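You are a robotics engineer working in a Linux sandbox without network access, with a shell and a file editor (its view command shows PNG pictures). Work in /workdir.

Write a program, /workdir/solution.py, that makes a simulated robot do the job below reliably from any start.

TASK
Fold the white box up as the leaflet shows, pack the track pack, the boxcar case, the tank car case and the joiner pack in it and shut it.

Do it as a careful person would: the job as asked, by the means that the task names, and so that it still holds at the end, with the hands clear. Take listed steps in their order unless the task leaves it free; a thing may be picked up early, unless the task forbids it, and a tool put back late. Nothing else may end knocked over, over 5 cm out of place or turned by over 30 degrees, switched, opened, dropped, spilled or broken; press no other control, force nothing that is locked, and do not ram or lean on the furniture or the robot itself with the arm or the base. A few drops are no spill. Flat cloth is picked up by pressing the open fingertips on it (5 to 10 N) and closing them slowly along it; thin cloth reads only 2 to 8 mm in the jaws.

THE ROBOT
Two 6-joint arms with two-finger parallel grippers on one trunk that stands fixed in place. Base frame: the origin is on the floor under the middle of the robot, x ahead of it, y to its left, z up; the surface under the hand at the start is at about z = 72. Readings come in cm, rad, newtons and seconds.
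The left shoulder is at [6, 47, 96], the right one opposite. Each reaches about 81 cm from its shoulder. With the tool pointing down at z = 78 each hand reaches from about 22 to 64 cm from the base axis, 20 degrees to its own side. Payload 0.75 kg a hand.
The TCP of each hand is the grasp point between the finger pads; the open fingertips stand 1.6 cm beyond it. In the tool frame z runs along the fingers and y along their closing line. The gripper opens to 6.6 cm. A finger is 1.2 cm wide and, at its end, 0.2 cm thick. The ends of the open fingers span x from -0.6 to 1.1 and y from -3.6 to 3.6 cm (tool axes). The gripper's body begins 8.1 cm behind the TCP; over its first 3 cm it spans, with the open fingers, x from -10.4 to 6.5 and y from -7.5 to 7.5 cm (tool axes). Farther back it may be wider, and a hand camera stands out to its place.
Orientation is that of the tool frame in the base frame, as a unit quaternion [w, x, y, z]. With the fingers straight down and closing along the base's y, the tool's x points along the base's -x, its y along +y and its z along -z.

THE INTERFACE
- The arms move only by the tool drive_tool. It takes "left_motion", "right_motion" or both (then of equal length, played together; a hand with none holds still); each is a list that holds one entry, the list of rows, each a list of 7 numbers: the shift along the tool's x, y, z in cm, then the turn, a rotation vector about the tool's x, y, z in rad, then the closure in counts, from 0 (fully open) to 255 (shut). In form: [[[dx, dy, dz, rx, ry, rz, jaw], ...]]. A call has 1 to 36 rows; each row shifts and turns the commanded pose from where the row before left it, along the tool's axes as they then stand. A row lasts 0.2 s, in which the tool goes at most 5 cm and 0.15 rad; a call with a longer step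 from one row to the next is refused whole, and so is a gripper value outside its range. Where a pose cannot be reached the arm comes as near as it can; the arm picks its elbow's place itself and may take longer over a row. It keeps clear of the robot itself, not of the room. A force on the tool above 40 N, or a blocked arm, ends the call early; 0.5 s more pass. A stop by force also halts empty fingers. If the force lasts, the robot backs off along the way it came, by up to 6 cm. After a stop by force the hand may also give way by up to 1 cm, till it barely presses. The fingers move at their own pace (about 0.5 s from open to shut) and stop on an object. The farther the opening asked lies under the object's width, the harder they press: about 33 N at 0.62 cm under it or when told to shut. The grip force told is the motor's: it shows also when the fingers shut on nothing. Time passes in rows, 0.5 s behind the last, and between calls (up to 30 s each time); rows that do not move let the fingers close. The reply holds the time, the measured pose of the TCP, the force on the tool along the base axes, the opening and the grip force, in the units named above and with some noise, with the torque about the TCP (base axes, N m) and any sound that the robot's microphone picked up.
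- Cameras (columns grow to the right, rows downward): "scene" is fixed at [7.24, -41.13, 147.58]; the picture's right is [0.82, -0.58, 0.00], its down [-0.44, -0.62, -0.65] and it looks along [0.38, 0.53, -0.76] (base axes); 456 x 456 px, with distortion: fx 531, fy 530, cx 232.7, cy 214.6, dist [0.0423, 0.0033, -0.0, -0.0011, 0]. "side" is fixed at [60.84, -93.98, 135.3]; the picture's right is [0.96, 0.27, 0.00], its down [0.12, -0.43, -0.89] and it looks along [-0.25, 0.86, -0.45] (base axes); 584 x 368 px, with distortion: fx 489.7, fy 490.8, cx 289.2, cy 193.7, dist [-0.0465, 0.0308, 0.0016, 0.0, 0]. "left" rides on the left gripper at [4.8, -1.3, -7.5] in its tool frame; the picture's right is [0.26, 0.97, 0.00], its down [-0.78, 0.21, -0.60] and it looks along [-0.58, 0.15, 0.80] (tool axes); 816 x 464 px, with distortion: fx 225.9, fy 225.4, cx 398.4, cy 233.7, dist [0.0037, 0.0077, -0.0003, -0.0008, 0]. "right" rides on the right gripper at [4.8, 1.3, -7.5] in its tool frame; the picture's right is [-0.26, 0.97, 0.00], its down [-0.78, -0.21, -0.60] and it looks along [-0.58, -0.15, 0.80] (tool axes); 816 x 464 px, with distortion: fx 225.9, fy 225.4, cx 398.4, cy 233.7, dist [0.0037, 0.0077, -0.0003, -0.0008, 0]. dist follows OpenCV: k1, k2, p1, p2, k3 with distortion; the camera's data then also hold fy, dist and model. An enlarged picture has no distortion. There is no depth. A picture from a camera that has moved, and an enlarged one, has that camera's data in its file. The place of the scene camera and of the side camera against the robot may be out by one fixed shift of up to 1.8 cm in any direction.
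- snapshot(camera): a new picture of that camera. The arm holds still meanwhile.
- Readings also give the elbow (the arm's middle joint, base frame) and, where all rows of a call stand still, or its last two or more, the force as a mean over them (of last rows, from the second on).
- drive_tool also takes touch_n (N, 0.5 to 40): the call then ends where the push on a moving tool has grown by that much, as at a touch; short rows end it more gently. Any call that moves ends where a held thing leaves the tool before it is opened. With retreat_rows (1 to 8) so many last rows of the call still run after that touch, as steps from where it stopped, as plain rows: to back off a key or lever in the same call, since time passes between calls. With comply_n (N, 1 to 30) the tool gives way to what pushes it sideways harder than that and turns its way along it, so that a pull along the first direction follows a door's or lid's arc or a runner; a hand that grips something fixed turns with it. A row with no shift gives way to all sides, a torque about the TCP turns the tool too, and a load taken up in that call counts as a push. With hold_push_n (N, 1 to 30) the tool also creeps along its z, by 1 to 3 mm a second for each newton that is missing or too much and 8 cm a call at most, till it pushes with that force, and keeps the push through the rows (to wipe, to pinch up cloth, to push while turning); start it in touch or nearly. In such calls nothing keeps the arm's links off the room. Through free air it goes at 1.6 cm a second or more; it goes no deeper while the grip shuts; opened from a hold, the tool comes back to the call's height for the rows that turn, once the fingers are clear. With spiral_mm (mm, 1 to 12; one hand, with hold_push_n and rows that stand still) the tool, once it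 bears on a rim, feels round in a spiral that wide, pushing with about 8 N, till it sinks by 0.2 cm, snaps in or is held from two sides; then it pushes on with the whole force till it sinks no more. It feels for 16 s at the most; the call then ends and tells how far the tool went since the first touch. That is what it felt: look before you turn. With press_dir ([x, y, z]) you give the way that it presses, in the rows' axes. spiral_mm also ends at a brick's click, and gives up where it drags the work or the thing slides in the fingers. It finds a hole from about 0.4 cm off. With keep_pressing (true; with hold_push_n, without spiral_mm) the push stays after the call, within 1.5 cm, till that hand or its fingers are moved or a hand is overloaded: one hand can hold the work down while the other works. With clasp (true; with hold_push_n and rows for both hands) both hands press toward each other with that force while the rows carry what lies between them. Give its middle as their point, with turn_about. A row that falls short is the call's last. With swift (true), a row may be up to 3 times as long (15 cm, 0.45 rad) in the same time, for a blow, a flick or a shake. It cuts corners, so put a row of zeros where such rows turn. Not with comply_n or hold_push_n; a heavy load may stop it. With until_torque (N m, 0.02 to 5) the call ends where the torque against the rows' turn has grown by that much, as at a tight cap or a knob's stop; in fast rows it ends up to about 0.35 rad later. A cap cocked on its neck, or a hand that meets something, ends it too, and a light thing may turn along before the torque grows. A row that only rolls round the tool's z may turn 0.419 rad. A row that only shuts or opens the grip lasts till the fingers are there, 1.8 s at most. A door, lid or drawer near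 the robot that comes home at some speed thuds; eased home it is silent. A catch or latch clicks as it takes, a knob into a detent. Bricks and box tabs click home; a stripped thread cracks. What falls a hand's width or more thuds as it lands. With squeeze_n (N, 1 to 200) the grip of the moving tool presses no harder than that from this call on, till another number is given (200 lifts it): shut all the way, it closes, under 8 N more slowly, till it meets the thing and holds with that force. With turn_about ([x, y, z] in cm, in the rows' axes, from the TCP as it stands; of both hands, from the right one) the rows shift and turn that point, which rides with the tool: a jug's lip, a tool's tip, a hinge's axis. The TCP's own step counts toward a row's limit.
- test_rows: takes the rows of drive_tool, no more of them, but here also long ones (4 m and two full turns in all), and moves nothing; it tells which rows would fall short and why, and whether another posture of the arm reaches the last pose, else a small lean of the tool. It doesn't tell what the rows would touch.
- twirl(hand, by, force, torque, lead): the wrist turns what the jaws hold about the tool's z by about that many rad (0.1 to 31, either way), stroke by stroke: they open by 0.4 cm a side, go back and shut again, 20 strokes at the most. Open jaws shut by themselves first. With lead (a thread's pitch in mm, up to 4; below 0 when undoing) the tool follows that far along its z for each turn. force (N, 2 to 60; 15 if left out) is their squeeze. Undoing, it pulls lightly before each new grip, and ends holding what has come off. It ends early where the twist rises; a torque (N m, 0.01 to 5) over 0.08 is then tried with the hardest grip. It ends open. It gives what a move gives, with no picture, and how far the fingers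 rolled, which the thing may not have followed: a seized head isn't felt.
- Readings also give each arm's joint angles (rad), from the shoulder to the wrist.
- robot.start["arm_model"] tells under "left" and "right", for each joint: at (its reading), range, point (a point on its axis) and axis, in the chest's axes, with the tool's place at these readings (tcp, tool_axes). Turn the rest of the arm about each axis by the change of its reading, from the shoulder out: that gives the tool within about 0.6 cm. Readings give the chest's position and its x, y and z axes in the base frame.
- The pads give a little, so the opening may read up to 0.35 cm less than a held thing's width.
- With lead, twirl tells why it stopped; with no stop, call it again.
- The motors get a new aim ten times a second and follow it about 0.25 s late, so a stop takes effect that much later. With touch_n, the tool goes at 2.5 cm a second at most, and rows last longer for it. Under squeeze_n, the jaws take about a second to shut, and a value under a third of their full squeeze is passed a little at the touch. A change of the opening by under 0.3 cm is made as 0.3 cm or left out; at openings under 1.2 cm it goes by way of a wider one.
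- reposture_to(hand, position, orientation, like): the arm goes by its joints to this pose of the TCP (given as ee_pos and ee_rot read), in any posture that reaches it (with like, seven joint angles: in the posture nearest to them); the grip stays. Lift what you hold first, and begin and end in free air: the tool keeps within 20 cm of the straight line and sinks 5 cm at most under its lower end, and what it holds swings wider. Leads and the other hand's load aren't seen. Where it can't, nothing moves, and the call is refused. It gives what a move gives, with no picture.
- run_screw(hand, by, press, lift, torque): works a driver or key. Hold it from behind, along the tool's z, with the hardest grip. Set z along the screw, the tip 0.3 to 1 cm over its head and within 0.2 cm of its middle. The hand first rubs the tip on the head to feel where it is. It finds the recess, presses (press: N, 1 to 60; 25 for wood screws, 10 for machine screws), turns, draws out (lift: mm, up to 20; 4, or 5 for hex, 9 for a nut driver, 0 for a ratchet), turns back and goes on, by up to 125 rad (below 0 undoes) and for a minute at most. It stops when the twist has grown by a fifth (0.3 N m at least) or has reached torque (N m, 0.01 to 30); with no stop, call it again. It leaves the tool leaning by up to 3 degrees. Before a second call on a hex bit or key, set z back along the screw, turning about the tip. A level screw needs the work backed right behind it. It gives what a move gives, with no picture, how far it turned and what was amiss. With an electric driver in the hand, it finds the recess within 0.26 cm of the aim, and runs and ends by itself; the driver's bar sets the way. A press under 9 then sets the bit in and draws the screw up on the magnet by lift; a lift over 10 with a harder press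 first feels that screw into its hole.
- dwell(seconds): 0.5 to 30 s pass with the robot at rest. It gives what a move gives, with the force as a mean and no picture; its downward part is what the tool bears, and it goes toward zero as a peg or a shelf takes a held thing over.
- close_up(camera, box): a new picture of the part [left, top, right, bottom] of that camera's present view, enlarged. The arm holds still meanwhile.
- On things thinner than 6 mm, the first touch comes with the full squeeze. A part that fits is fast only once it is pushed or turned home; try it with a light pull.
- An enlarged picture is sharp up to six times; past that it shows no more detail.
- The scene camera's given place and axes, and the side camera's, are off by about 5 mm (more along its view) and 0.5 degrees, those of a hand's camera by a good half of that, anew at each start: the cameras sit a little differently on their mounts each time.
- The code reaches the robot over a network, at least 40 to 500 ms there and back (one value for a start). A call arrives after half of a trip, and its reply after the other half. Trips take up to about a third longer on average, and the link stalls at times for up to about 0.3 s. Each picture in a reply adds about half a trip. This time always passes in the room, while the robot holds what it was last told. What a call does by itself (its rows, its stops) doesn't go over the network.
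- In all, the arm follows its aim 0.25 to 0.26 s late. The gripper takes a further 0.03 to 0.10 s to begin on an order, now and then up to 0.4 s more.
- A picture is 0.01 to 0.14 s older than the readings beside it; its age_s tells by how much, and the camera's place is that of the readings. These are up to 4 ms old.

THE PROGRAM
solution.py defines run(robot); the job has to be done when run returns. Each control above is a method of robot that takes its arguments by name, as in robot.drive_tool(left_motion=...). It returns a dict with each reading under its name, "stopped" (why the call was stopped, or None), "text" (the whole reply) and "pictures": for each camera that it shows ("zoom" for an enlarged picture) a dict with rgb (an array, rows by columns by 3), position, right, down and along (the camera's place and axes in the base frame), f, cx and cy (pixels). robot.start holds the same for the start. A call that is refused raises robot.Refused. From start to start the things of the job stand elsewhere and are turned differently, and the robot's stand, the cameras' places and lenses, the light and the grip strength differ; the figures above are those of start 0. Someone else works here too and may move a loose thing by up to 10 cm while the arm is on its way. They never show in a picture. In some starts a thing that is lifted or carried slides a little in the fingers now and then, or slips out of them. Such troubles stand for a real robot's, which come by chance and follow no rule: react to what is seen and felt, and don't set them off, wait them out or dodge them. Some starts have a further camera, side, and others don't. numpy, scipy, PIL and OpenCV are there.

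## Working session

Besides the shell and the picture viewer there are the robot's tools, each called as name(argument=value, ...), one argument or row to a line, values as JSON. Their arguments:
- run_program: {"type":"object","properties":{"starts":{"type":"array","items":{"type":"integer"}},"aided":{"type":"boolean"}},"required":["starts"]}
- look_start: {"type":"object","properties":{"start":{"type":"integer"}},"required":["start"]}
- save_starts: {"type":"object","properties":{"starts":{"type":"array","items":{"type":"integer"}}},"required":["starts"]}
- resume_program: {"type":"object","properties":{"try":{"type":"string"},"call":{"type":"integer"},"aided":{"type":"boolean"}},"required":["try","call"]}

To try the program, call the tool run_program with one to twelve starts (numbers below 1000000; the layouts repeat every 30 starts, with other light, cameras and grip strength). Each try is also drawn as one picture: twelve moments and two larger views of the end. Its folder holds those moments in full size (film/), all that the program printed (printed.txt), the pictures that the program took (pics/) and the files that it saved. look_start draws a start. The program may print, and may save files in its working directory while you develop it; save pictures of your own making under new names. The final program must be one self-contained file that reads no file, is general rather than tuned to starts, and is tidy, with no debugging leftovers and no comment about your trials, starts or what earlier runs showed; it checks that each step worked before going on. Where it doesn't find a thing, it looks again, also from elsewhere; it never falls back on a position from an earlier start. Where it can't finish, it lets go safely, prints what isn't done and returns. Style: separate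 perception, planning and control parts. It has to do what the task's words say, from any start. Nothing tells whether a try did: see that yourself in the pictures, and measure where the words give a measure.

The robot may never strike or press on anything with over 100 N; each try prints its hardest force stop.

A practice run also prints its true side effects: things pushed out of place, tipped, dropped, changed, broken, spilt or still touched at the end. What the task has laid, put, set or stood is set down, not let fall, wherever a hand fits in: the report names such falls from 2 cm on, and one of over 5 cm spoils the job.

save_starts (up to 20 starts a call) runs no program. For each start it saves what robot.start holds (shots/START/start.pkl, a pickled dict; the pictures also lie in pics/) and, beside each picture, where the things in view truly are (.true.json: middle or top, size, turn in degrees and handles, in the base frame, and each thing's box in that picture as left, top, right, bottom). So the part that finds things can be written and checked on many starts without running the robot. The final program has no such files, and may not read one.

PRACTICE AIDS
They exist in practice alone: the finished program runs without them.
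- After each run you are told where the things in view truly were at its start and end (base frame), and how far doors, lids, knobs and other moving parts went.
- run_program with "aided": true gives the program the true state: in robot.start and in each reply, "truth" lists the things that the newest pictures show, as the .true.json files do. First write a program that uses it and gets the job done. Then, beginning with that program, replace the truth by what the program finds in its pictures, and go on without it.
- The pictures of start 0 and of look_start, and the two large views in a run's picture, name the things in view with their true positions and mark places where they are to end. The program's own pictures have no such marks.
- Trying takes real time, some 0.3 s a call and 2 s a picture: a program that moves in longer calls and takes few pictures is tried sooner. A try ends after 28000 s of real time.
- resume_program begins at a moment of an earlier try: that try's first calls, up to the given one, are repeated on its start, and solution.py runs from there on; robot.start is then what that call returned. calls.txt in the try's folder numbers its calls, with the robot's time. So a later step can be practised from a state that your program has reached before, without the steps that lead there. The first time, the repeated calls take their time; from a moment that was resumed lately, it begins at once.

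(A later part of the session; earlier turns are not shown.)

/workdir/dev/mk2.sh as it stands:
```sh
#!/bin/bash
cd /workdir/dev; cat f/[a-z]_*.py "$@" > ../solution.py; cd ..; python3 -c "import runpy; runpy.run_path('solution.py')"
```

```bash
cd /workdir; sed -n 430,900p dev/f/b_perception.py
```

```text
        return Box(*x[:3])

    def errors(x):
        blank = adopt(x)
        return np.concatenate([edges.errors(blank, edges.view.camera()) for edges in matches])

    x = np.r_[box.place, np.ravel([eye.values for eye in eyes])]
    for scale in scales:
        x = descend(errors, x, np.r_[box.place, 0 * x[3:]], np.r_[10, 10, 20, np.tile(Eye.SPREAD, len(eyes))], scale)
    return adopt(x)


def balance(eye, box, views):
    """Learns the table's colour in this eye, from around the flat blank."""
    points, out = flat_outline()
    ring, colours = placed(points + 2 * out, box.place[None])[0], []
    for view in views:
        if view.eye is eye:
            pixels = view.project(ring, view.camera())
            colours.append(view.pick(view.rgb, pixels)[view.pick(view.free, pixels)])
    eye.grey = np.median(np.concatenate(colours), 0)


def top_view(view, image, cells):
    """The image at these points of the room, nan where they are seen too flatly."""
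    camera = view.camera()
    steep = np.linalg.norm(cells - camera[0], axis=-1) < 3 * camera[0][2]
    return np.where(steep, view.pick(image, view.project(cells, camera)), np.nan)


def consensus(maps):
    """The mean of what several views tell, and near zero where few of them do."""
    return np.nansum(maps, 0) / (np.isfinite(maps).sum(0) + 1)


class Slab:
    """A block that lies flat: its length, width and height, its colour (hue, leeway, strength) and where it rests."""

    def __init__(self, size, colour=None, place=(0, 0, 0), base=0.0, clearness=0.0):
        self.size, self.colour, self.clearness = np.array(size, float), colour, clearness
        self.place, self.base, self.top = np.array(place, float), base, base + size[2]

    def at(self, place, base, clearness=0.0):
        return Slab(self.size, self.colour, place, base, clearness)

    def outside(self, points):
        """How far points lie outside the block, seen from above."""
        return (np.abs(Box(*self.place).local(points)[..., :2]) - self.size[:2] / 2).max(-1)

    def rim(self, grown=0.0):
        """Points round the top's border, moved outward by `grown`, in the block's own frame."""
        a, b = self.size[:2] / 2
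        along, across = (np.linspace(-1, 1, int(4 * n) if n < 6 else 24) * (n - 0.3) for n in (a, b))
        a, b = a + grown, b + grown
        return np.r_[grid(along, [-b, b], [self.top]), grid([-a, a], across, [self.top])]

    def outline(self):
        return placed(self.rim(), self.place[None])[0]

    def tint(self, view):
        """How much each pixel of a view has the block's colour; nan where it is hidden."""
        hue, leeway, strength = self.colour
        red, green, blue = np.moveaxis(np.minimum(view.rgb / view.eye.grey, 245 / view.eye.grey.max()), 2, 0)
        colour = (red - (green + blue) / 2 + 0.866j * (green - blue)) * np.exp(-1j * np.radians(hue))
        gate = np.clip(3 - 3 * np.abs(np.angle(colour, deg=True)) / leeway, 0, 1)
        share = np.clip(1.5 * np.abs(colour) / strength - 0.5, 0, 1) * gate
        return np.where(view.hidden, np.nan, share).astype(np.float32)

    def find(self, views, base, near=None):
        """The block where the views show it, resting at height `base`, with how clearly they do (0 to 1)."""
        slab, tints = self.at(self.place, base), [self.tint(view) for view in views]
        coarse, spin = self.size[0] / 25 + 0.2, 90 if near is None else 30
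        if near is None:
            xs, ys = np.arange(12, 80, 0.5), np.arange(-50, 60, 0.5)
            cells = grid(xs, ys, [slab.top]).reshape(len(xs), len(ys), 3)
            mass = consensus([top_view(view, tint, cells) for view, tint in zip(views, tints)])
            near = cells.reshape(-1, 3)[ndimage.gaussian_filter(mass, self.size[0] / 2).argmax()] * [1, 1, 0]

        def scores(places, band):
            inner, outer = slab.rim(-band), slab.rim(band)
            each = [contrast(view, tint, inner, outer, places, self.size[2]) for view, tint in zip(views, tints)]
            return np.array(each) / len(inner)

        places = around(near, (6 * coarse, 6 * coarse, spin), (coarse, coarse, 7.5))
        merit = scores(places, coarse).sum(0) - np.linalg.norm((places - near)[:, :2], axis=1) / 200
        places = around(places[merit.argmax()], (coarse, coarse, 6), (0.1, 0.1, 1))
        each = scores(places, 0.2)
        total = each.sum(0)
        best = total >= total.max() - 0.01 * abs(total.max())
        return self.at(places[best].mean(0), base, each[:, total.argmax()].max())


PACKS = {'track pack': Slab((11.5, 3.2, 1.8), (54, 17, 0.55)),
         'boxcar case': Slab((7.8, 3.8, 2.1), (2, 21, 0.35)),
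         'tank car case': Slab((7.8, 3.8, 2.1), (130, 65, 0.15)),
         'joiner pack': Slab((5.2, 3.6, 2.0), (220, 45, 0.25))}
BOARD = Slab((28.0, 15.0, 0.6), (30, 15, 0.3))


def find_pack(name, views, rests, near=None):
    """A pack on whichever of `rests` it lies, or else on the table."""
    place = PACKS[name].find(views, 0.3, near).place
    base = max([0] + [rest.top for rest in rests if rest.outside(place * [1, 1, 0]) < 0])
    return PACKS[name].find(views, base, place)


def find_leaflet(views, box):
    """The middle and the yaw of the leaflet's foot, which lies beyond the blank."""
    foot = grid([0], np.linspace(-21, 21, 29), [0])
    place, span, size = np.array([box['x'] + 28, 20, 0]), (18, 34, 24), (1, 2, 3)
    for band in (1.2, 0.8):
        places = around(place, span, size)
        sheet, table = foot + band * (0.3 * X + Z), foot - band * X
        scores = sum(contrast(view, view.broad() / 0.25, sheet, table, places) for view in views)
        place, span, size = places[scores.argmax()], size, (0.25, 0.5, 0.5)
    return place


def find_table(views, box, board):
    """The x of the table's near edge, which is the last straight step before the box, and the y of the wall."""
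    xs, ys = np.arange(8, 60, 0.25), np.arange(-20, 100, 0.5)
    cells = grid(xs, ys, [0]).reshape(len(xs), len(ys), 3)
    covered = (View.pick(PANEL_MAP, box.local(cells)[..., :2] * 20 + 800) < 255) | (board.outside(cells) < 0)
    covered = ndimage.binary_dilation(covered, iterations=6)
    light, warmth = (np.where(covered, np.nan, [top_view(v, v.masked(getattr(v, name)), cells) for v in views])
                     for name in ('light', 'warmth'))
    step = np.abs(light[:, 3:] - light[:, :-3]) + 2 * np.abs(warmth[:, 3:] - warmth[:, :-3])
    across = np.ma.median(np.ma.masked_invalid(step[..., ys < 60]), axis=(0, 2)).filled(0)
    across -= ndimage.median_filter(across, 17)
    peaks = (across == ndimage.maximum_filter(across, 9)) & (xs[:-3] < box['x'] - 8)
    edge = xs[np.argmax(peaks * (np.minimum(across, 0.03) + xs[:-3] / 4000))] + 0.5
    groove = np.minimum(light[..., 8:], light[..., :-8]) - light[..., 4:-4]
    along = consensus(np.clip(groove, -0.1, 0.1))[xs > edge].mean(0)
    return edge, ys[4:-4][np.argmax(along * (ys[4:-4] > box['y'] + 25))]
```

```bash
cd /workdir; dev/mk2.sh; rm -rf dev/f_069; cp -r dev/f dev/f_069; cp solution.py dev/solution_069.py; wc -l solution.py; tail -5 solution.py
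```

```text
2525 solution.py


def run(robot):
    undone = Job(robot).work()
    print('Not done: ' + ', '.join(undone) if undone else 'The box is folded, packed and shut.')
```

run_program(
  starts=[128,148,125,132,124,126,130,139,145,147],
  aided=false,
)

```text
start 128: the program ran to its end; ended at 2494 s after 1040 calls; force stops 0; side effects: none; picture: runs/069_start128/film.png
truly, at the start (base frame, cm): white box middle [41.2, 6.9, 72.1], turned -11.0 degrees; track pack middle [45.5, -16.5, 73.7], turned 72.0 degrees; white box inside top [41.2, 7.0, 72.2], turned -11.0 degrees; boxcar case middle [58.6, -21.3, 73.7], turned 73.0 degrees; tank car case middle [52.0, -18.9, 73.8], turned 66.0 degrees; joiner pack middle [38.9, -14.2, 73.8], turned 64.0 degrees; white box left side middle [29.7, 9.1, 72.1], turned to -0.0 degrees (shut 90.0, open 0.0); packing board middle [48.8, -17.7, 72.4], turned 70.0 degrees; white box left front ear middle [27.6, -1.8, 72.1], turned to -0.0 degrees (shut 90.0, open 0.0); white box front wall middle [39.1, -3.9, 72.1], turned to -0.1 degrees (shut 90.0, open 0.0); white box wall top middle [38.6, -6.7, 72.1], turned to -0.0 degrees (shut 90.0, open 0.0); white box inner wall middle [38.0, -9.5, 72.1], turned to -0.0 degrees (shut 90.0, open 0.0); white box left back ear middle [31.8, 19.9, 72.1], turned to -0.0 degrees (shut 90.0, open 0.0); white box back wall middle [43.3, 17.8, 72.1], turned to 0.0 degrees (shut 90.0, open 0.0); white box right side middle [52.7, 4.7, 72.1], turned to 0.0 degrees (shut 90.0, open 0.0); white box right front ear middle [50.6, -6.2, 72.1], turned to -0.0 degrees (shut 90.0, open 0.0)
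truly, at the end (base frame, cm): white box middle [36.8, 5.5, 72.1], turned -4.0 degrees; track pack middle [31.4, 5.9, 73.1], turned 84.0 degrees; white box inside top [36.8, 5.7, 72.2], turned -4.0 degrees; boxcar case middle [35.1, 5.1, 73.2], turned 82.0 degrees; tank car case middle [40.6, 4.3, 73.2], turned 83.0 degrees; joiner pack middle [40.8, 10.5, 73.2], turned -3.0 degrees; packing board middle [48.8, -17.3, 72.3], turned 70.0 degrees; white box wall top middle [36.2, -2.7, 77.3], turned to 88.5 degrees (shut 90.0, open 0.0); white box left back ear middle [31.1, 14.2, 74.7], turned to 89.5 degrees (shut 90.0, open 0.0); white box left front ear middle [30.0, -2.2, 74.7], turned to 89.6 degrees (shut 90.0, open 0.0); white box front wall middle [36.2, -2.9, 74.7], turned to 89.5 degrees (shut 90.0, open 0.0); white box inner wall middle [36.2, -2.4, 74.8], turned to 90.7 degrees (shut 90.0, open 0.0); white box lid flap middle [36.2, -2.1, 74.8], turned to 86.8 degrees (shut 90.0, open 0.0); white box back wall middle [37.4, 14.1, 74.7], turned to 87.8 degrees (shut 90.0, open 0.0); white box right front ear middle [42.4, -3.1, 74.7], turned to 89.6 degrees (shut 90.0, open 0.0); white box right back ear middle [43.7, 13.3, 74.7], turned to 90.2 degrees (shut 90.0, open 0.0)
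truly, parts that move: white box left side turns from 90 (shut) to 0 (open) degrees: -0 at the start, -0 to 151 on the way, 89.4 at the end; white box left front ear turns from 90 (shut) to 0 (open) degrees: -0 at the start, -32.6 to 155.5 on the way, 89.6 at the end; white box front wall turns from 90 (shut) to 0 (open) degrees: -0.1 at the start, -2 to 90.5 on the way, 89.5 at the end; white box wall top turns from 90 (shut) to 0 (open) degrees: -0 at the start, -0.3 to 101.8 on the way, 88.5 at the end; white box inner wall turns from 90 (shut) to 0 (open) degrees: -0 at the start, -0.1 to 103.5 on the way, 90.7 at the end; white box left back ear turns from 90 (shut) to 0 (open) degrees: -0 at the start, -32.5 to 154.1 on the way, 89.5 at the end; white box back wall turns from 90 (shut) to 0 (open) degrees: 0 at the start, -1.7 to 90.5 on the way, 87.8 at the end; white box right side turns from 90 (shut) to 0 (open) degrees: 0 at the start, 0 to 151.4 on the way, 89.5 at the end
Trying to pack the box: the joiner pack has moved
The box is folded, packed and shut.

start 148: the program ran to its end; ended at 2242 s after 941 calls; force stops 0; side effects: none; picture: runs/069_start148/film.png
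truly, at the start (base frame, cm): white box middle [42.2, 14.6, 72.1], turned 12.0 degrees; track pack middle [50.5, -19.3, 73.5], turned -78.0 degrees; white box inside top [42.2, 14.7, 72.2], turned 12.0 degrees; boxcar case middle [36.7, -21.6, 73.6], turned -77.0 degrees; tank car case middle [43.6, -20.4, 73.6], turned -84.0 degrees; joiner pack middle [57.4, -18.1, 73.6], turned -86.0 degrees; packing board middle [47.1, -19.9, 72.3], turned -80.0 degrees; white box left side middle [30.8, 12.1, 72.1], turned to 0.0 degrees (shut 90.0, open 0.0); white box left front ear middle [33.2, 1.2, 72.1], turned to -0.0 degrees (shut 90.0, open 0.0); white box front wall middle [44.6, 3.8, 72.1], turned to -0.0 degrees (shut 90.0, open 0.0); white box wall top middle [45.2, 1.0, 72.1], turned to -0.0 degrees (shut 90.0, open 0.0); white box inner wall middle [45.8, -1.7, 72.1], turned to -0.0 degrees (shut 90.0, open 0.0); white box left back ear middle [28.4, 22.8, 72.1], turned to 0.0 degrees (shut 90.0, open 0.0); white box back wall middle [39.8, 25.4, 72.1], turned to -0.0 degrees (shut 90.0, open 0.0); white box right side middle [53.6, 17.2, 72.1], turned to 0.0 degrees (shut 90.0, open 0.0); white box right front ear middle [56.0, 6.3, 72.1], turned to -0.0 degrees (shut 90.0, open 0.0)
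truly, at the end (base frame, cm): white box middle [40.5, 2.2, 72.1], turned -7.0 degrees; track pack middle [35.5, 2.9, 73.1], turned -98.0 degrees; white box inside top [40.5, 2.3, 72.2], turned -7.0 degrees; boxcar case middle [38.8, 0.5, 73.2], turned -99.0 degrees; tank car case middle [44.3, -0.1, 73.2], turned -99.0 degrees; joiner pack middle [44.9, 6.7, 73.2], turned -12.0 degrees; packing board middle [47.1, -19.9, 72.3], turned -80.0 degrees; white box wall top middle [39.5, -6.0, 77.3], turned to 88.6 degrees (shut 90.0, open 0.0); white box left front ear middle [33.3, -5.2, 74.7], turned to 89.6 degrees (shut 90.0, open 0.0); white box front wall middle [39.4, -6.2, 74.7], turned to 89.5 degrees (shut 90.0, open 0.0); white box inner wall middle [39.5, -5.7, 74.8], turned to 90.6 degrees (shut 90.0, open 0.0); white box lid flap middle [39.5, -5.4, 74.6], turned to 88.1 degrees (shut 90.0, open 0.0); white box left back ear middle [35.3, 11.2, 74.7], turned to 89.6 degrees (shut 90.0, open 0.0)
truly, parts that move: white box left side turns from 90 (shut) to 0 (open) degrees: 0 at the start, 0 to 155.6 on the way, 89.3 at the end; white box left front ear turns from 90 (shut) to 0 (open) degrees: -0 at the start, -46 to 157 on the way, 89.6 at the end; white box front wall turns from 90 (shut) to 0 (open) degrees: -0 at the start, -3.1 to 90.5 on the way, 89.5 at the end; white box wall top turns from 90 (shut) to 0 (open) degrees: -0 at the start, -0.3 to 102.2 on the way, 88.6 at the end; white box inner wall turns from 90 (shut) to 0 (open) degrees: -0 at the start, -0.1 to 96 on the way, 90.6 at the end; white box left back ear turns from 90 (shut) to 0 (open) degrees: 0 at the start, -45.9 to 153 on the way, 89.6 at the end; white box back wall turns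 from 90 (shut) to 0 (open) degrees: -0 at the start, -1.9 to 90.5 on the way, 89.6 at the end; white box right side turns from 90 (shut) to 0 (open) degrees: 0 at the start, 0 to 150 on the way, 89.3 at the end
The box is folded, packed and shut.

start 125: the program ran to its end; ended at 3090 s after 1065 calls; force stops 0; side effects: none; picture: runs/069_start125/film.png
truly, at the start (base frame, cm): white box middle [33.8, 22.3, 72.1], turned -21.0 degrees; track pack middle [38.2, -9.3, 73.5], turned 116.0 degrees; white box inside top [33.9, 22.4, 72.2], turned -21.0 degrees; boxcar case middle [50.9, -3.6, 73.6], turned 117.0 degrees; tank car case middle [44.5, -6.5, 73.6], turned 110.0 degrees; joiner pack middle [31.8, -12.2, 73.6], turned 108.0 degrees; white box back wall middle [37.8, 32.6, 72.1], turned to -0.0 degrees (shut 90.0, open 0.0); white box right side middle [44.8, 18.1, 72.1], turned to 0.0 degrees (shut 90.0, open 0.0); white box right back ear middle [48.7, 28.4, 72.1], turned to 0.0 degrees (shut 90.0, open 0.0); white box front wall middle [29.9, 12.0, 72.1], turned to -0.0 degrees (shut 90.0, open 0.0); white box right front ear middle [40.7, 7.7, 72.1], turned to -0.0 degrees (shut 90.0, open 0.0); white box left side middle [22.9, 26.5, 72.1], turned to 0.0 degrees (shut 90.0, open 0.0); white box lid middle [41.7, 42.6, 72.1], turned to 0.0 degrees (shut 90.0, open 0.0); white box left back ear middle [26.9, 36.7, 72.1], turned to 0.0 degrees (shut 90.0, open 0.0); packing board middle [41.3, -7.9, 72.3], turned 114.0 degrees; white box right lid wing middle [51.9, 39.1, 72.1], turned to 0.0 degrees (shut 90.0, open 0.0)
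truly, at the end (base frame, cm): white box middle [33.0, 9.8, 72.1], turned 6.0 degrees; track pack middle [28.0, 9.5, 73.1], turned 95.0 degrees; white box inside top [33.0, 9.9, 72.2], turned 6.0 degrees; boxcar case middle [31.7, 7.9, 73.2], turned 94.0 degrees; tank car case middle [37.4, 8.5, 73.2], turned 94.0 degrees; joiner pack middle [35.2, 15.0, 73.2], turned -174.0 degrees; white box back wall middle [32.2, 18.3, 74.7], turned to 88.1 degrees (shut 90.0, open 0.0); white box left back ear middle [25.9, 17.4, 74.6], turned to 89.6 degrees (shut 90.0, open 0.0); white box right back ear middle [38.5, 18.6, 74.7], turned to 90.0 degrees (shut 90.0, open 0.0); packing board middle [41.5, -8.2, 72.3], turned 113.0 degrees; white box lid middle [33.0, 10.3, 77.0], turned to 94.0 degrees (shut 90.0, open 0.0); white box wall top middle [33.8, 1.6, 77.3], turned to 88.3 degrees (shut 90.0, open 0.0); white box front wall middle [33.8, 1.4, 74.7], turned to 89.5 degrees (shut 90.0, open 0.0); white box inner wall middle [33.8, 1.9, 74.8], turned to 90.9 degrees (shut 90.0, open 0.0)
truly, parts that move: white box back wall turns from 90 (shut) to 0 (open) degrees: -0 at the start, -1.5 to 90.5 on the way, 88.1 at the end; white box right side turns from 90 (shut) to 0 (open) degrees: 0 at the start, 0 to 153.9 on the way, 89.5 at the end; white box right back ear turns from 90 (shut) to 0 (open) degrees: 0 at the start, -40 to 155.5 on the way, 90 at the end; white box front wall turns from 90 (shut) to 0 (open) degrees: -0 at the start, -2.9 to 90.5 on the way, 89.5 at the end; white box right front ear turns from 90 (shut) to 0 (open) degrees: -0 at the start, -40 to 154.6 on the way, 89.6 at the end; white box left side turns from 90 (shut) to 0 (open) degrees: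 0 at the start, 0 to 162.7 on the way, 90.6 at the end; white box lid turns from 90 (shut) to 0 (open) degrees: 0 at the start, -1.4 to 94 on the way, 94 at the end; white box left back ear turns from 90 (shut) to 0 (open) degrees: 0 at the start, -76.1 to 156.2 on the way, 89.6 at the end
The box is folded, packed and shut.

start 132: the program ran to its end; ended at 2613 s after 1015 calls; force stops 0; side effects: none; picture: runs/069_start132/film.png
truly, at the start (base frame, cm): white box middle [43.6, 21.5, 72.1], turned -7.0 degrees; track pack middle [49.4, -10.2, 73.5], turned 0.0 degrees; white box inside top [43.6, 21.6, 72.2], turned -7.0 degrees; boxcar case middle [48.9, -24.1, 73.6], turned 1.0 degrees; tank car case middle [49.2, -17.2, 73.6], turned -6.0 degrees; joiner pack middle [49.6, -3.2, 73.6], turned -8.0 degrees; packing board middle [49.3, -13.7, 72.3], turned -2.0 degrees; white box left front ear middle [30.7, 11.8, 72.1], turned to -0.0 degrees (shut 90.0, open 0.0); white box left side middle [31.9, 22.9, 72.1], turned to 0.0 degrees (shut 90.0, open 0.0); white box front wall middle [42.3, 10.5, 72.1], turned to -0.0 degrees (shut 90.0, open 0.0); white box wall top middle [41.9, 7.7, 72.1], turned to -0.0 degrees (shut 90.0, open 0.0); white box inner wall middle [41.6, 4.9, 72.1], turned to -0.0 degrees (shut 90.0, open 0.0); white box left back ear middle [33.3, 33.8, 72.1], turned to 0.0 degrees (shut 90.0, open 0.0); white box back wall middle [44.9, 32.5, 72.1], turned to -0.0 degrees (shut 90.0, open 0.0); white box right front ear middle [53.8, 9.0, 72.1], turned to -0.0 degrees (shut 90.0, open 0.0); white box right side middle [55.2, 20.1, 72.1], turned to 0.0 degrees (shut 90.0, open 0.0)
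truly, at the end (base frame, cm): white box middle [31.7, 9.7, 72.1], turned 3.0 degrees; track pack middle [26.5, 9.5, 73.1], turned 93.0 degrees; white box inside top [31.7, 9.8, 72.2], turned 3.0 degrees; boxcar case middle [30.1, 8.6, 73.2], turned 92.0 degrees; tank car case middle [35.5, 8.9, 73.2], turned 90.0 degrees; joiner pack middle [34.9, 14.9, 73.2], turned -178.0 degrees; white box back wall middle [31.3, 18.2, 74.7], turned to 88.4 degrees (shut 90.0, open 0.0); white box right back ear middle [37.6, 18.3, 74.7], turned to 89.5 degrees (shut 90.0, open 0.0); white box left back ear middle [24.9, 17.5, 74.7], turned to 90.1 degrees (shut 90.0, open 0.0); packing board middle [49.3, -13.7, 72.3], turned -2.0 degrees; white box lid middle [31.7, 10.2, 77.0], turned to 93.4 degrees (shut 90.0, open 0.0); white box wall top middle [32.2, 1.4, 77.3], turned to 88.7 degrees (shut 90.0, open 0.0); white box front wall middle [32.2, 1.2, 74.7], turned to 89.5 degrees (shut 90.0, open 0.0); white box left front ear middle [26.0, 1.1, 74.7], turned to 89.6 degrees (shut 90.0, open 0.0); white box left lid wing middle [23.3, 9.4, 75.0], turned to 98.8 degrees (shut 90.0, open 0.0); white box right lid wing middle [40.2, 10.3, 75.0], turned to 96.2 degrees (shut 90.0, open 0.0)
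truly, parts that move: white box left front ear turns from 90 (shut) to 0 (open) degrees: -0 at the start, -47.8 to 156 on the way, 89.6 at the end; white box left side turns from 90 (shut) to 0 (open) degrees: 0 at the start, 0 to 152.6 on the way, 89.4 at the end; white box front wall turns from 90 (shut) to 0 (open) degrees: -0 at the start, -4.6 to 90.5 on the way, 89.5 at the end; white box wall top turns from 90 (shut) to 0 (open) degrees: -0 at the start, -0.3 to 101.8 on the way, 88.7 at the end; white box inner wall turns from 90 (shut) to 0 (open) degrees: -0 at the start, -0.1 to 96.3 on the way, 90.5 at the end; white box left back ear turns from 90 (shut) to 0 (open) degrees: 0 at the start, -47.8 to 157.2 on the way, 90.1 at the end; white box back wall turns from 90 (shut) to 0 (open) degrees: -0 at the start, -1.6 to 90.5 on the way, 88.4 at the end; white box right front ear turns from 90 (shut) to 0 (open) degrees: -0 at the start, -59.7 to 156.1 on the way, 89.6 at the end
The box is folded, packed and shut.

start 124: the program ran to its end; ended at 2430 s after 964 calls; force stops 0; side effects: none; picture: runs/069_start124/film.png
truly, at the start (base frame, cm): white box middle [47.0, 20.9, 72.1], turned 16.0 degrees; track pack middle [46.5, -11.5, 73.5], turned -83.0 degrees; white box inside top [47.0, 21.0, 72.2], turned 16.0 degrees; boxcar case middle [32.6, -12.7, 73.6], turned -82.0 degrees; tank car case middle [39.5, -12.1, 73.6], turned -89.0 degrees; joiner pack middle [53.5, -10.8, 73.6], turned -91.0 degrees; white box left side middle [35.7, 17.7, 72.1], turned to -0.0 degrees (shut 90.0, open 0.0); packing board middle [43.0, -11.8, 72.3], turned -85.0 degrees; white box left front ear middle [38.8, 7.0, 72.1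], turned to -0.0 degrees (shut 90.0, open 0.0); white box left back ear middle [32.8, 28.3, 72.1], turned to 0.0 degrees (shut 90.0, open 0.0); white box front wall middle [50.0, 10.2, 72.1], turned to -0.0 degrees (shut 90.0, open 0.0); white box wall top middle [50.8, 7.5, 72.1], turned to -0.0 degrees (shut 90.0, open 0.0); white box inner wall middle [51.5, 4.8, 72.1], turned to 0.0 degrees (shut 90.0, open 0.0); white box back wall middle [44.0, 31.5, 72.1], turned to -0.0 degrees (shut 90.0, open 0.0); white box left lid wing middle [30.6, 39.3, 72.1], turned to 0.0 degrees (shut 90.0, open 0.0); white box right side middle [58.3, 24.1, 72.1], turned to -0.0 degrees (shut 90.0, open 0.0)
truly, at the end (base frame, cm): white box middle [33.3, 5.8, 72.1], turned 3.0 degrees; track pack middle [28.0, 5.6, 73.1], turned -89.0 degrees; white box inside top [33.3, 5.9, 72.2], turned 3.0 degrees; boxcar case middle [31.6, 4.3, 73.2], turned -88.0 degrees; tank car case middle [37.5, 4.5, 73.2], turned -91.0 degrees; joiner pack middle [36.7, 11.1, 73.2], turned 7.0 degrees; packing board middle [43.0, -11.8, 72.3], turned -85.0 degrees; white box wall top middle [33.7, -2.4, 77.3], turned to 89.4 degrees (shut 90.0, open 0.0); white box back wall middle [32.9, 14.3, 74.7], turned to 88.8 degrees (shut 90.0, open 0.0); white box left back ear middle [26.5, 13.7, 74.7], turned to 90.6 degrees (shut 90.0, open 0.0); white box left front ear middle [27.5, -2.7, 74.7], turned to 89.6 degrees (shut 90.0, open 0.0); white box front wall middle [33.7, -2.7, 74.7], turned to 89.5 degrees (shut 90.0, open 0.0); white box inner wall middle [33.7, -2.1, 74.7], turned to 89.8 degrees (shut 90.0, open 0.0); white box right back ear middle [39.2, 14.3, 74.7], turned to 90.6 degrees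 (shut 90.0, open 0.0); white box lid flap middle [33.7, -1.8, 74.7], turned to 87.6 degrees (shut 90.0, open 0.0); white box right front ear middle [39.9, -2.1, 74.7], turned to 89.6 degrees (shut 90.0, open 0.0)
truly, parts that move: white box left side turns from 90 (shut) to 0 (open) degrees: -0 at the start, -0 to 155.8 on the way, 89.3 at the end; white box left front ear turns from 90 (shut) to 0 (open) degrees: -0 at the start, -46.9 to 156.8 on the way, 89.6 at the end; white box left back ear turns from 90 (shut) to 0 (open) degrees: 0 at the start, -46.8 to 155.3 on the way, 90.6 at the end; white box front wall turns from 90 (shut) to 0 (open) degrees: -0 at the start, -5.1 to 90.5 on the way, 89.5 at the end; white box wall top turns from 90 (shut) to 0 (open) degrees: -0 at the start, -0.4 to 102.1 on the way, 89.4 at the end; white box inner wall turns from 90 (shut) to 0 (open) degrees: 0 at the start, -0.3 to 96.3 on the way, 89.8 at the end; white box back wall turns from 90 (shut) to 0 (open) degrees: -0 at the start, -1.5 to 90.5 on the way, 88.8 at the end; white box left lid wing turns from 90 (shut) to 0 (open) degrees: 0 at the start, 0 to 166.1 on the way, 98.6 at the end
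The box is folded, packed and shut.

start 126: the program ran to its end; ended at 324 s after 101 calls; force stops 0; side effects: none; picture: runs/069_start126/film.png
truly, at the start (base frame, cm): white box middle [32.6, 26.6, 72.1], turned 33.0 degrees; track pack middle [41.1, -11.0, 73.5], turned 132.0 degrees; white box inside top [32.5, 26.7, 72.2], turned 33.0 degrees; boxcar case middle [51.8, -1.9, 73.6], turned 133.0 degrees; tank car case middle [46.5, -6.4, 73.6], turned 126.0 degrees; joiner pack middle [35.8, -15.5, 73.6], turned 124.0 degrees; packing board middle [43.8, -8.7, 72.3], turned 130.0 degrees; white box left front ear middle [28.9, 10.9, 72.1], turned to -0.0 degrees (shut 90.0, open 0.0); white box inner wall middle [41.7, 12.6, 72.1], turned to -0.0 degrees (shut 90.0, open 0.0); white box front wall middle [38.6, 17.3, 72.1], turned to -0.0 degrees (shut 90.0, open 0.0); white box wall top middle [40.2, 15.0, 72.1], turned to -0.0 degrees (shut 90.0, open 0.0); white box right side middle [42.4, 33.0, 72.1], turned to -0.0 degrees (shut 90.0, open 0.0); white box left side middle [22.8, 20.2, 72.1], turned to 0.0 degrees (shut 90.0, open 0.0); white box right front ear middle [48.4, 23.6, 72.1], turned to -0.0 degrees (shut 90.0, open 0.0); white box back wall middle [26.5, 35.9, 72.1], turned to -0.0 degrees (shut 90.0, open 0.0); white box right back ear middle [36.4, 42.2, 72.1], turned to 0.0 degrees (shut 90.0, open 0.0)
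truly, at the end (base frame, cm): white box middle [32.6, 26.6, 72.1], turned 33.0 degrees; track pack middle [41.1, -11.0, 73.5], turned 132.0 degrees; white box inside top [32.5, 26.7, 72.2], turned 33.0 degrees; boxcar case middle [51.8, -1.9, 73.6], turned 133.0 degrees; tank car case middle [46.5, -6.4, 73.6], turned 126.0 degrees; joiner pack middle [35.8, -15.5, 73.6], turned 124.0 degrees; white box right lid wing middle [29.6, 51.1, 72.1], turned to 0.0 degrees (shut 90.0, open 0.0); white box right back ear middle [36.4, 42.2, 72.1], turned to 0.0 degrees (shut 90.0, open 0.0); white box lid middle [20.7, 44.9, 72.1], turned to -0.0 degrees (shut 90.0, open 0.0); white box back wall middle [26.5, 35.9, 72.1], turned to -0.0 degrees (shut 90.0, open 0.0); white box lid flap middle [15.1, 53.5, 72.1], turned to 0.0 degrees (shut 90.0, open 0.0); white box right side middle [42.4, 33.0, 72.1], turned to -0.0 degrees (shut 90.0, open 0.0); white box left lid wing middle [11.4, 39.3, 72.1], turned to 0.0 degrees (shut 90.0, open 0.0); white box left back ear middle [16.8, 29.5, 72.1], turned to 0.0 degrees (shut 90.0, open 0.0); white box left side middle [22.8, 20.2, 72.1], turned to 0.0 degrees (shut 90.0, open 0.0); white box right front ear middle [48.4, 23.6, 72.1], turned to -0.0 degrees (shut 90.0, open 0.0)
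truly, parts that move: white box left front ear turns from 90 (shut) to 0 (open) degrees: -0 at the start, -0 to -0 on the way, -0 at the end; white box inner wall turns from 90 (shut) to 0 (open) degrees: -0 at the start, -0 to -0 on the way, -0 at the end; white box front wall turns from 90 (shut) to 0 (open) degrees: -0 at the start, -0 to -0 on the way, -0 at the end; white box wall top turns from 90 (shut) to 0 (open) degrees: -0 at the start, -0 to -0 on the way, -0 at the end; white box right side turns from 90 (shut) to 0 (open) degrees: -0 at the start, -0 to -0 on the way, -0 at the end; white box left side turns from 90 (shut) to 0 (open) degrees: 0 at the start, 0 to 0 on the way, 0 at the end; white box right front ear turns from 90 (shut) to 0 (open) degrees: -0 at the start, -0 to -0 on the way, -0 at the end; white box back wall turns from 90 (shut) to 0 (open) degrees: -0 at the start, -0 to -0 on the way, -0 at the end
Trying to raise the right side wall: there is no room for the next step
Trying to raise the right side wall: there is no room for the next step
Trying to raise the right side wall: there is no room for the next step
Trying to raise the right side wall: there is no room for the next step
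Trying to raise the right side wall: there is no room for the next step
Trying to raise the right side wall: there is no room for the next step
Trying to raise the right side wall: there is no room for the next step
Trying to raise the right side wall: there is no room for the next step
Trying to raise the right side wall: there is no room for the next step
Not done: raise the right side wall, raise the left side wall, fold the ears in, latch the front wall, fold the right wing, fold the left wing, fold the tuck flap, raise the back wall, pack the box, shut the lid, put the board back

start 130: the program ran to its end; ended at 2325 s after 954 calls; force stops 0; side effects: none; picture: runs/069_start130/film.png
truly, at the start (base frame, cm): white box middle [36.0, 9.5, 72.1], turned 1.0 degrees; track pack middle [52.3, -22.6, 73.5], turned -92.0 degrees; white box inside top [36.0, 9.6, 72.2], turned 1.0 degrees; boxcar case middle [38.3, -21.6, 73.6], turned -91.0 degrees; tank car case middle [45.3, -22.1, 73.6], turned -98.0 degrees; joiner pack middle [59.2, -23.2, 73.6], turned -100.0 degrees; packing board middle [48.8, -22.4, 72.3], turned -94.0 degrees; white box front wall middle [36.2, -1.6, 72.1], turned to -0.0 degrees (shut 90.0, open 0.0); white box wall top middle [36.3, -4.4, 72.1], turned to -0.0 degrees (shut 90.0, open 0.0); white box left side middle [24.3, 9.3, 72.1], turned to 0.0 degrees (shut 90.0, open 0.0); white box left front ear middle [24.5, -1.8, 72.1], turned to -0.0 degrees (shut 90.0, open 0.0); white box inner wall middle [36.3, -7.2, 72.1], turned to -0.0 degrees (shut 90.0, open 0.0); white box right side middle [47.8, 9.7, 72.1], turned to 0.0 degrees (shut 90.0, open 0.0); white box right front ear middle [47.9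, -1.5, 72.1], turned to -0.0 degrees (shut 90.0, open 0.0); white box back wall middle [35.9, 20.6, 72.1], turned to -0.0 degrees (shut 90.0, open 0.0); white box left back ear middle [24.2, 20.3, 72.1], turned to 0.0 degrees (shut 90.0, open 0.0)
truly, at the end (base frame, cm): white box middle [40.3, 0.3, 72.1], turned -12.0 degrees; track pack middle [35.3, 1.7, 73.1], turned -102.0 degrees; white box inside top [40.4, 0.4, 72.2], turned -12.0 degrees; boxcar case middle [38.4, -0.7, 73.2], turned -103.0 degrees; tank car case middle [44.1, -1.5, 73.2], turned -106.0 degrees; joiner pack middle [44.2, 5.5, 73.2], turned -15.0 degrees; packing board middle [48.8, -22.4, 72.3], turned -94.0 degrees; white box wall top middle [38.6, -7.8, 77.3], turned to 89.2 degrees (shut 90.0, open 0.0); white box front wall middle [38.6, -8.0, 74.7], turned to 89.5 degrees (shut 90.0, open 0.0); white box left front ear middle [32.6, -6.5, 74.7], turned to 89.6 degrees (shut 90.0, open 0.0); white box inner wall middle [38.7, -7.5, 74.7], turned to 90.0 degrees (shut 90.0, open 0.0); white box lid flap middle [38.7, -7.2, 74.5], turned to 86.2 degrees (shut 90.0, open 0.0); white box right front ear middle [44.7, -9.1, 74.7], turned to 89.6 degrees (shut 90.0, open 0.0); white box lid middle [40.5, 0.8, 77.0], turned to 93.8 degrees (shut 90.0, open 0.0); white box left back ear middle [35.9, 9.7, 74.7], turned to 89.5 degrees (shut 90.0, open 0.0)
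truly, parts that move: white box front wall turns from 90 (shut) to 0 (open) degrees: -0 at the start, -4.2 to 90.5 on the way, 89.5 at the end; white box wall top turns from 90 (shut) to 0 (open) degrees: -0 at the start, -0.2 to 102 on the way, 89.2 at the end; white box left side turns from 90 (shut) to 0 (open) degrees: 0 at the start, 0 to 149.2 on the way, 89.5 at the end; white box left front ear turns from 90 (shut) to 0 (open) degrees: -0 at the start, -27.8 to 156.3 on the way, 89.6 at the end; white box inner wall turns from 90 (shut) to 0 (open) degrees: -0 at the start, -0.1 to 96.2 on the way, 90 at the end; white box right side turns from 90 (shut) to 0 (open) degrees: 0 at the start, 0 to 150.2 on the way, 89.5 at the end; white box right front ear turns from 90 (shut) to 0 (open) degrees: -0 at the start, -28.2 to 155.7 on the way, 89.6 at the end; white box back wall turns from 90 (shut) to 0 (open) degrees: -0 at the start, -1.4 to 90.5 on the way, 88.4 at the end
The box is folded, packed and shut.

start 139: the program ran to its end; ended at 2690 s after 1109 calls; force stops 0; side effects: none; picture: runs/069_start139/film.png
truly, at the start (base frame, cm): white box middle [32.1, 18.4, 72.1], turned 13.0 degrees; track pack middle [40.0, -12.4, 73.5], turned 121.0 degrees; white box inside top [32.1, 18.5, 72.2], turned 13.0 degrees; boxcar case middle [52.3, -5.7, 73.6], turned 122.0 degrees; tank car case middle [46.1, -9.0, 73.6], turned 115.0 degrees; joiner pack middle [33.9, -15.8, 73.6], turned 113.0 degrees; packing board middle [43.1, -10.7, 72.3], turned 119.0 degrees; white box front wall middle [34.7, 7.6, 72.1], turned to -0.0 degrees (shut 90.0, open 0.0); white box wall top middle [35.4, 4.9, 72.1], turned to -0.0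 degrees (shut 90.0, open 0.0); white box inner wall middle [36.0, 2.1, 72.1], turned to 0.0 degrees (shut 90.0, open 0.0); white box left side middle [20.7, 15.7, 72.1], turned to 0.0 degrees (shut 90.0, open 0.0); white box right side middle [43.5, 21.1, 72.1], turned to -0.0 degrees (shut 90.0, open 0.0); white box left front ear middle [23.4, 4.8, 72.1], turned to -0.0 degrees (shut 90.0, open 0.0); white box back wall middle [29.5, 29.1, 72.1], turned to -0.0 degrees (shut 90.0, open 0.0); white box right front ear middle [46.1, 10.3, 72.1], turned to -0.0 degrees (shut 90.0, open 0.0); white box left back ear middle [18.2, 26.4, 72.1], turned to 0.0 degrees (shut 90.0, open 0.0)
truly, at the end (base frame, cm): white box middle [34.3, 8.4, 72.1], turned 5.0 degrees; track pack middle [29.2, 8.1, 73.1], turned 95.0 degrees; white box inside top [34.3, 8.5, 72.2], turned 5.0 degrees; boxcar case middle [32.8, 7.4, 73.2], turned 93.0 degrees; tank car case middle [38.4, 6.7, 73.2], turned 92.0 degrees; joiner pack middle [37.3, 13.7, 73.2], turned 4.0 degrees; white box back wall middle [33.5, 16.9, 74.7], turned to 87.8 degrees (shut 90.0, open 0.0); packing board middle [43.2, -10.9, 72.3], turned 118.0 degrees; white box left back ear middle [27.2, 16.0, 74.7], turned to 89.6 degrees (shut 90.0, open 0.0); white box right back ear middle [39.9, 17.2, 74.7], turned to 89.5 degrees (shut 90.0, open 0.0); white box wall top middle [35.0, 0.2, 77.3], turned to 89.3 degrees (shut 90.0, open 0.0); white box left front ear middle [28.8, -0.4, 74.7], turned to 89.6 degrees (shut 90.0, open 0.0); white box front wall middle [35.0, -0.1, 74.7], turned to 89.5 degrees (shut 90.0, open 0.0); white box inner wall middle [35.0, 0.5, 74.7], turned to 89.9 degrees (shut 90.0, open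 0.0); white box lid middle [34.2, 8.9, 77.0], turned to 94.3 degrees (shut 90.0, open 0.0); white box lid flap middle [35.0, 0.8, 74.5], turned to 85.6 degrees (shut 90.0, open 0.0)
truly, parts that move: white box front wall turns from 90 (shut) to 0 (open) degrees: -0 at the start, -2.9 to 90.5 on the way, 89.5 at the end; white box wall top turns from 90 (shut) to 0 (open) degrees: -0 at the start, -0.3 to 102.1 on the way, 89.3 at the end; white box inner wall turns from 90 (shut) to 0 (open) degrees: 0 at the start, -0.1 to 95.6 on the way, 89.9 at the end; white box left side turns from 90 (shut) to 0 (open) degrees: 0 at the start, 0 to 149.8 on the way, 89.5 at the end; white box right side turns from 90 (shut) to 0 (open) degrees: -0 at the start, -0 to 151.4 on the way, 89.7 at the end; white box left front ear turns from 90 (shut) to 0 (open) degrees: -0 at the start, -41.7 to 156.9 on the way, 89.6 at the end; white box back wall turns from 90 (shut) to 0 (open) degrees: -0 at the start, -1.4 to 90.5 on the way, 87.8 at the end; white box right front ear turns from 90 (shut) to 0 (open) degrees: -0 at the start, -40.3 to 152.8 on the way, 89.6 at the end
Trying to pack the box: the track pack is not in the jaws
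Trying to pack the box: the tank car case has moved
The box is folded, packed and shut.

start 145: the program ran to its end; ended at 2381 s after 965 calls; force stops 1, the hardest at 40 N; side effects: none; picture: runs/069_start145/film.png
truly, at the start (base frame, cm): white box middle [37.4, 16.9, 72.1], turned 18.0 degrees; track pack middle [39.8, -12.7, 73.5], turned 88.0 degrees; white box inside top [37.4, 17.0, 72.2], turned 18.0 degrees; boxcar case middle [53.7, -13.6, 73.6], turned 89.0 degrees; tank car case middle [46.7, -13.1, 73.6], turned 82.0 degrees; joiner pack middle [32.8, -12.3, 73.6], turned 80.0 degrees; packing board middle [43.2, -12.9, 72.3], turned 86.0 degrees; white box left side middle [26.2, 13.3, 72.1], turned to 0.0 degrees (shut 90.0, open 0.0); white box front wall middle [40.8, 6.4, 72.1], turned to -0.0 degrees (shut 90.0, open 0.0); white box left front ear middle [29.7, 2.7, 72.1], turned to -0.0 degrees (shut 90.0, open 0.0); white box wall top middle [41.7, 3.7, 72.1], turned to 0.0 degrees (shut 90.0, open 0.0); white box inner wall middle [42.5, 1.0, 72.1], turned to 0.0 degrees (shut 90.0, open 0.0); white box back wall middle [34.0, 27.4, 72.1], turned to -0.0 degrees (shut 90.0, open 0.0); white box left back ear middle [22.9, 23.8, 72.1], turned to 0.0 degrees (shut 90.0, open 0.0); white box right side middle [48.5, 20.5, 72.1], turned to -0.0 degrees (shut 90.0, open 0.0); white box right front ear middle [51.9, 9.9, 72.1], turned to -0.0 degrees (shut 90.0, open 0.0)
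truly, at the end (base frame, cm): white box middle [37.8, 5.6, 72.1], turned -5.0 degrees; track pack middle [32.6, 5.8, 73.1], turned 85.0 degrees; white box inside top [37.8, 5.7, 72.2], turned -5.0 degrees; boxcar case middle [36.1, 4.8, 73.2], turned 83.0 degrees; tank car case middle [41.5, 3.5, 73.2], turned 81.0 degrees; joiner pack middle [42.0, 10.2, 73.2], turned 175.0 degrees; packing board middle [43.2, -12.9, 72.3], turned 86.0 degrees; white box wall top middle [37.1, -2.6, 77.3], turned to 87.8 degrees (shut 90.0, open 0.0); white box left back ear middle [32.2, 14.4, 74.7], turned to 89.5 degrees (shut 90.0, open 0.0); white box back wall middle [38.5, 14.1, 74.7], turned to 87.8 degrees (shut 90.0, open 0.0); white box left front ear middle [30.9, -2.1, 74.7], turned to 89.6 degrees (shut 90.0, open 0.0); white box front wall middle [37.1, -2.9, 74.7], turned to 89.5 degrees (shut 90.0, open 0.0); white box inner wall middle [37.1, -2.3, 74.8], turned to 91.4 degrees (shut 90.0, open 0.0); white box lid flap middle [37.1, -2.0, 74.8], turned to 86.7 degrees (shut 90.0, open 0.0); white box right front ear middle [43.3, -3.1, 74.7], turned to 89.6 degrees (shut 90.0, open 0.0); white box right back ear middle [44.8, 13.3, 74.7], turned to 89.8 degrees (shut 90.0, open 0.0)
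truly, parts that move: white box left side turns from 90 (shut) to 0 (open) degrees: 0 at the start, 0 to 155.9 on the way, 89.4 at the end; white box front wall turns from 90 (shut) to 0 (open) degrees: -0 at the start, -1.9 to 90.5 on the way, 89.5 at the end; white box left front ear turns from 90 (shut) to 0 (open) degrees: -0 at the start, -46.6 to 157.2 on the way, 89.6 at the end; white box wall top turns from 90 (shut) to 0 (open) degrees: 0 at the start, -0.3 to 102.3 on the way, 87.8 at the end; white box inner wall turns from 90 (shut) to 0 (open) degrees: 0 at the start, -0.1 to 105.2 on the way, 91.4 at the end; white box back wall turns from 90 (shut) to 0 (open) degrees: -0 at the start, -1.4 to 90.5 on the way, 87.8 at the end; white box left back ear turns from 90 (shut) to 0 (open) degrees: 0 at the start, -46.5 to 152.6 on the way, 89.5 at the end; white box right side turns from 90 (shut) to 0 (open) degrees: -0 at the start, -0 to 147.9 on the way, 89.4 at the end
Trying to raise the left side wall: stopped in row 2 (left hand): the force on the tool passed its limit at 40 N (the readings are from after the stop); the commanded pose is now the measured one
Trying to pack the box: the tank car case is no longer where it was
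The box is folded, packed and shut.

start 147: the program ran to its end; ended at 2660 s after 982 calls; force stops 0; side effects: none; picture: runs/069_start147/film.png
truly, at the start (base frame, cm): white box middle [42.8, 18.1, 72.1], turned 13.0 degrees; track pack middle [45.1, -12.2, 73.5], turned -93.0 degrees; white box inside top [42.8, 18.3, 72.2], turned 13.0 degrees; boxcar case middle [31.2, -10.8, 73.6], turned -92.0 degrees; tank car case middle [38.2, -11.5, 73.6], turned -99.0 degrees; joiner pack middle [52.1, -12.8, 73.6], turned -101.0 degrees; packing board middle [41.7, -11.8, 72.3], turned -95.0 degrees; white box left side middle [31.5, 15.4, 72.1], turned to -0.0 degrees (shut 90.0, open 0.0); white box back wall middle [40.3, 28.9, 72.1], turned to -0.0 degrees (shut 90.0, open 0.0); white box left back ear middle [28.9, 26.1, 72.1], turned to 0.0 degrees (shut 90.0, open 0.0); white box front wall middle [45.4, 7.4, 72.1], turned to -0.0 degrees (shut 90.0, open 0.0); white box left front ear middle [34.1, 4.6, 72.1], turned to -0.0 degrees (shut 90.0, open 0.0); white box wall top middle [46.1, 4.6, 72.1], turned to -0.0 degrees (shut 90.0, open 0.0); white box right side middle [54.2, 20.8, 72.1], turned to -0.0 degrees (shut 90.0, open 0.0); white box inner wall middle [46.7, 1.9, 72.1], turned to 0.0 degrees (shut 90.0, open 0.0); white box right back ear middle [51.7, 31.5, 72.1], turned to 0.0 degrees (shut 90.0, open 0.0)
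truly, at the end (base frame, cm): white box middle [38.5, 7.6, 72.1], turned -4.0 degrees; track pack middle [33.3, 7.9, 73.1], turned -95.0 degrees; white box inside top [38.5, 7.7, 72.2], turned -4.0 degrees; boxcar case middle [36.9, 6.5, 73.2], turned -97.0 degrees; tank car case middle [42.3, 5.9, 73.2], turned -97.0 degrees; joiner pack middle [42.6, 12.8, 73.2], turned -5.0 degrees; packing board middle [41.7, -11.8, 72.3], turned -95.0 degrees; white box left back ear middle [32.8, 16.3, 74.7], turned to 89.6 degrees (shut 90.0, open 0.0); white box back wall middle [39.2, 16.1, 74.7], turned to 87.8 degrees (shut 90.0, open 0.0); white box wall top middle [37.9, -0.7, 77.3], turned to 89.6 degrees (shut 90.0, open 0.0); white box right back ear middle [45.5, 15.3, 74.7], turned to 89.6 degrees (shut 90.0, open 0.0); white box left front ear middle [31.7, -0.2, 74.7], turned to 89.6 degrees (shut 90.0, open 0.0); white box front wall middle [37.9, -0.9, 74.7], turned to 89.5 degrees (shut 90.0, open 0.0); white box inner wall middle [37.9, -0.4, 74.7], turned to 90.0 degrees (shut 90.0, open 0.0); white box lid flap middle [37.9, -0.1, 74.5], turned to 85.4 degrees (shut 90.0, open 0.0); white box right front ear middle [44.1, -1.1, 74.7], turned to 89.6 degrees (shut 90.0, open 0.0)
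truly, parts that move: white box left side turns from 90 (shut) to 0 (open) degrees: -0 at the start, -0 to 152.8 on the way, 89.5 at the end; white box back wall turns from 90 (shut) to 0 (open) degrees: -0 at the start, -1 to 90.5 on the way, 87.8 at the end; white box left back ear turns from 90 (shut) to 0 (open) degrees: 0 at the start, -35.4 to 157.7 on the way, 89.6 at the end; white box front wall turns from 90 (shut) to 0 (open) degrees: -0 at the start, -4 to 90.5 on the way, 89.5 at the end; white box left front ear turns from 90 (shut) to 0 (open) degrees: -0 at the start, -35.5 to 157.8 on the way, 89.6 at the end; white box wall top turns from 90 (shut) to 0 (open) degrees: -0 at the start, -0.2 to 102.1 on the way, 89.6 at the end; white box right side turns from 90 (shut) to 0 (open) degrees: -0 at the start, -0 to 155.7 on the way, 89.5 at the end; white box inner wall turns from 90 (shut) to 0 (open) degrees: 0 at the start, -0.1 to 97.8 on the way, 90 at the end
The box is folded, packed and shut.
```

```bash
cd /workdir; ls runs/069_start128/film; python3 - <<'EOF'
import cv2,glob,numpy as np
ims=[]
for n in (128,148,125,132,124,130,139,145,147):
    f=sorted(glob.glob(f'runs/069_start{n}/pics/*.png')); print(n,len(f),f[-4:])
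EOF
```

```text
00_0s.png
01_78s.png
02_122s.png
03_240s.png
04_376s.png
05_603s.png
06_844s.png
07_1172s.png
08_1447s.png
09_1791s.png
10_2097s.png
11_2494s.png
128 194 ['runs/069_start128/pics/984_right.png', 'runs/069_start128/pics/986_right.png', 'runs/069_start128/pics/988_right.png', 'runs/069_start128/pics/992_right.png']
148 172 ['runs/069_start148/pics/948_right.png', 'runs/069_start148/pics/950_right.png', 'runs/069_start148/pics/996_left.png', 'runs/069_start148/pics/998_left.png']
125 197 ['runs/069_start125/pics/985_right.png', 'runs/069_start125/pics/987_right.png', 'runs/069_start125/pics/989_right.png', 'runs/069_start125/pics/993_right.png']
132 182 ['runs/069_start132/pics/974_right.png', 'runs/069_start132/pics/979_left.png', 'runs/069_start132/pics/982_left.png', 'runs/069_start132/pics/998_left.png']
124 179 ['runs/069_start124/pics/966_left.png', 'runs/069_start124/pics/969_left.png', 'runs/069_start124/pics/971_left.png', 'runs/069_start124/pics/974_right.png']
130 177 ['runs/069_start130/pics/953_right.png', 'runs/069_start130/pics/955_right.png', 'runs/069_start130/pics/957_right.png', 'runs/069_start130/pics/960_right.png']
139 212 ['runs/069_start139/pics/976_right.png', 'runs/069_start139/pics/980_right.png', 'runs/069_start139/pics/997_right.png', 'runs/069_start139/pics/999_right.png']
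145 178 ['runs/069_start145/pics/965_left.png', 'runs/069_start145/pics/967_left.png', 'runs/069_start145/pics/969_left.png', 'runs/069_start145/pics/974_right.png']
147 174 ['runs/069_start147/pics/984_left.png', 'runs/069_start147/pics/986_left.png', 'runs/069_start147/pics/988_left.png', 'runs/069_start147/pics/993_right.png']
```

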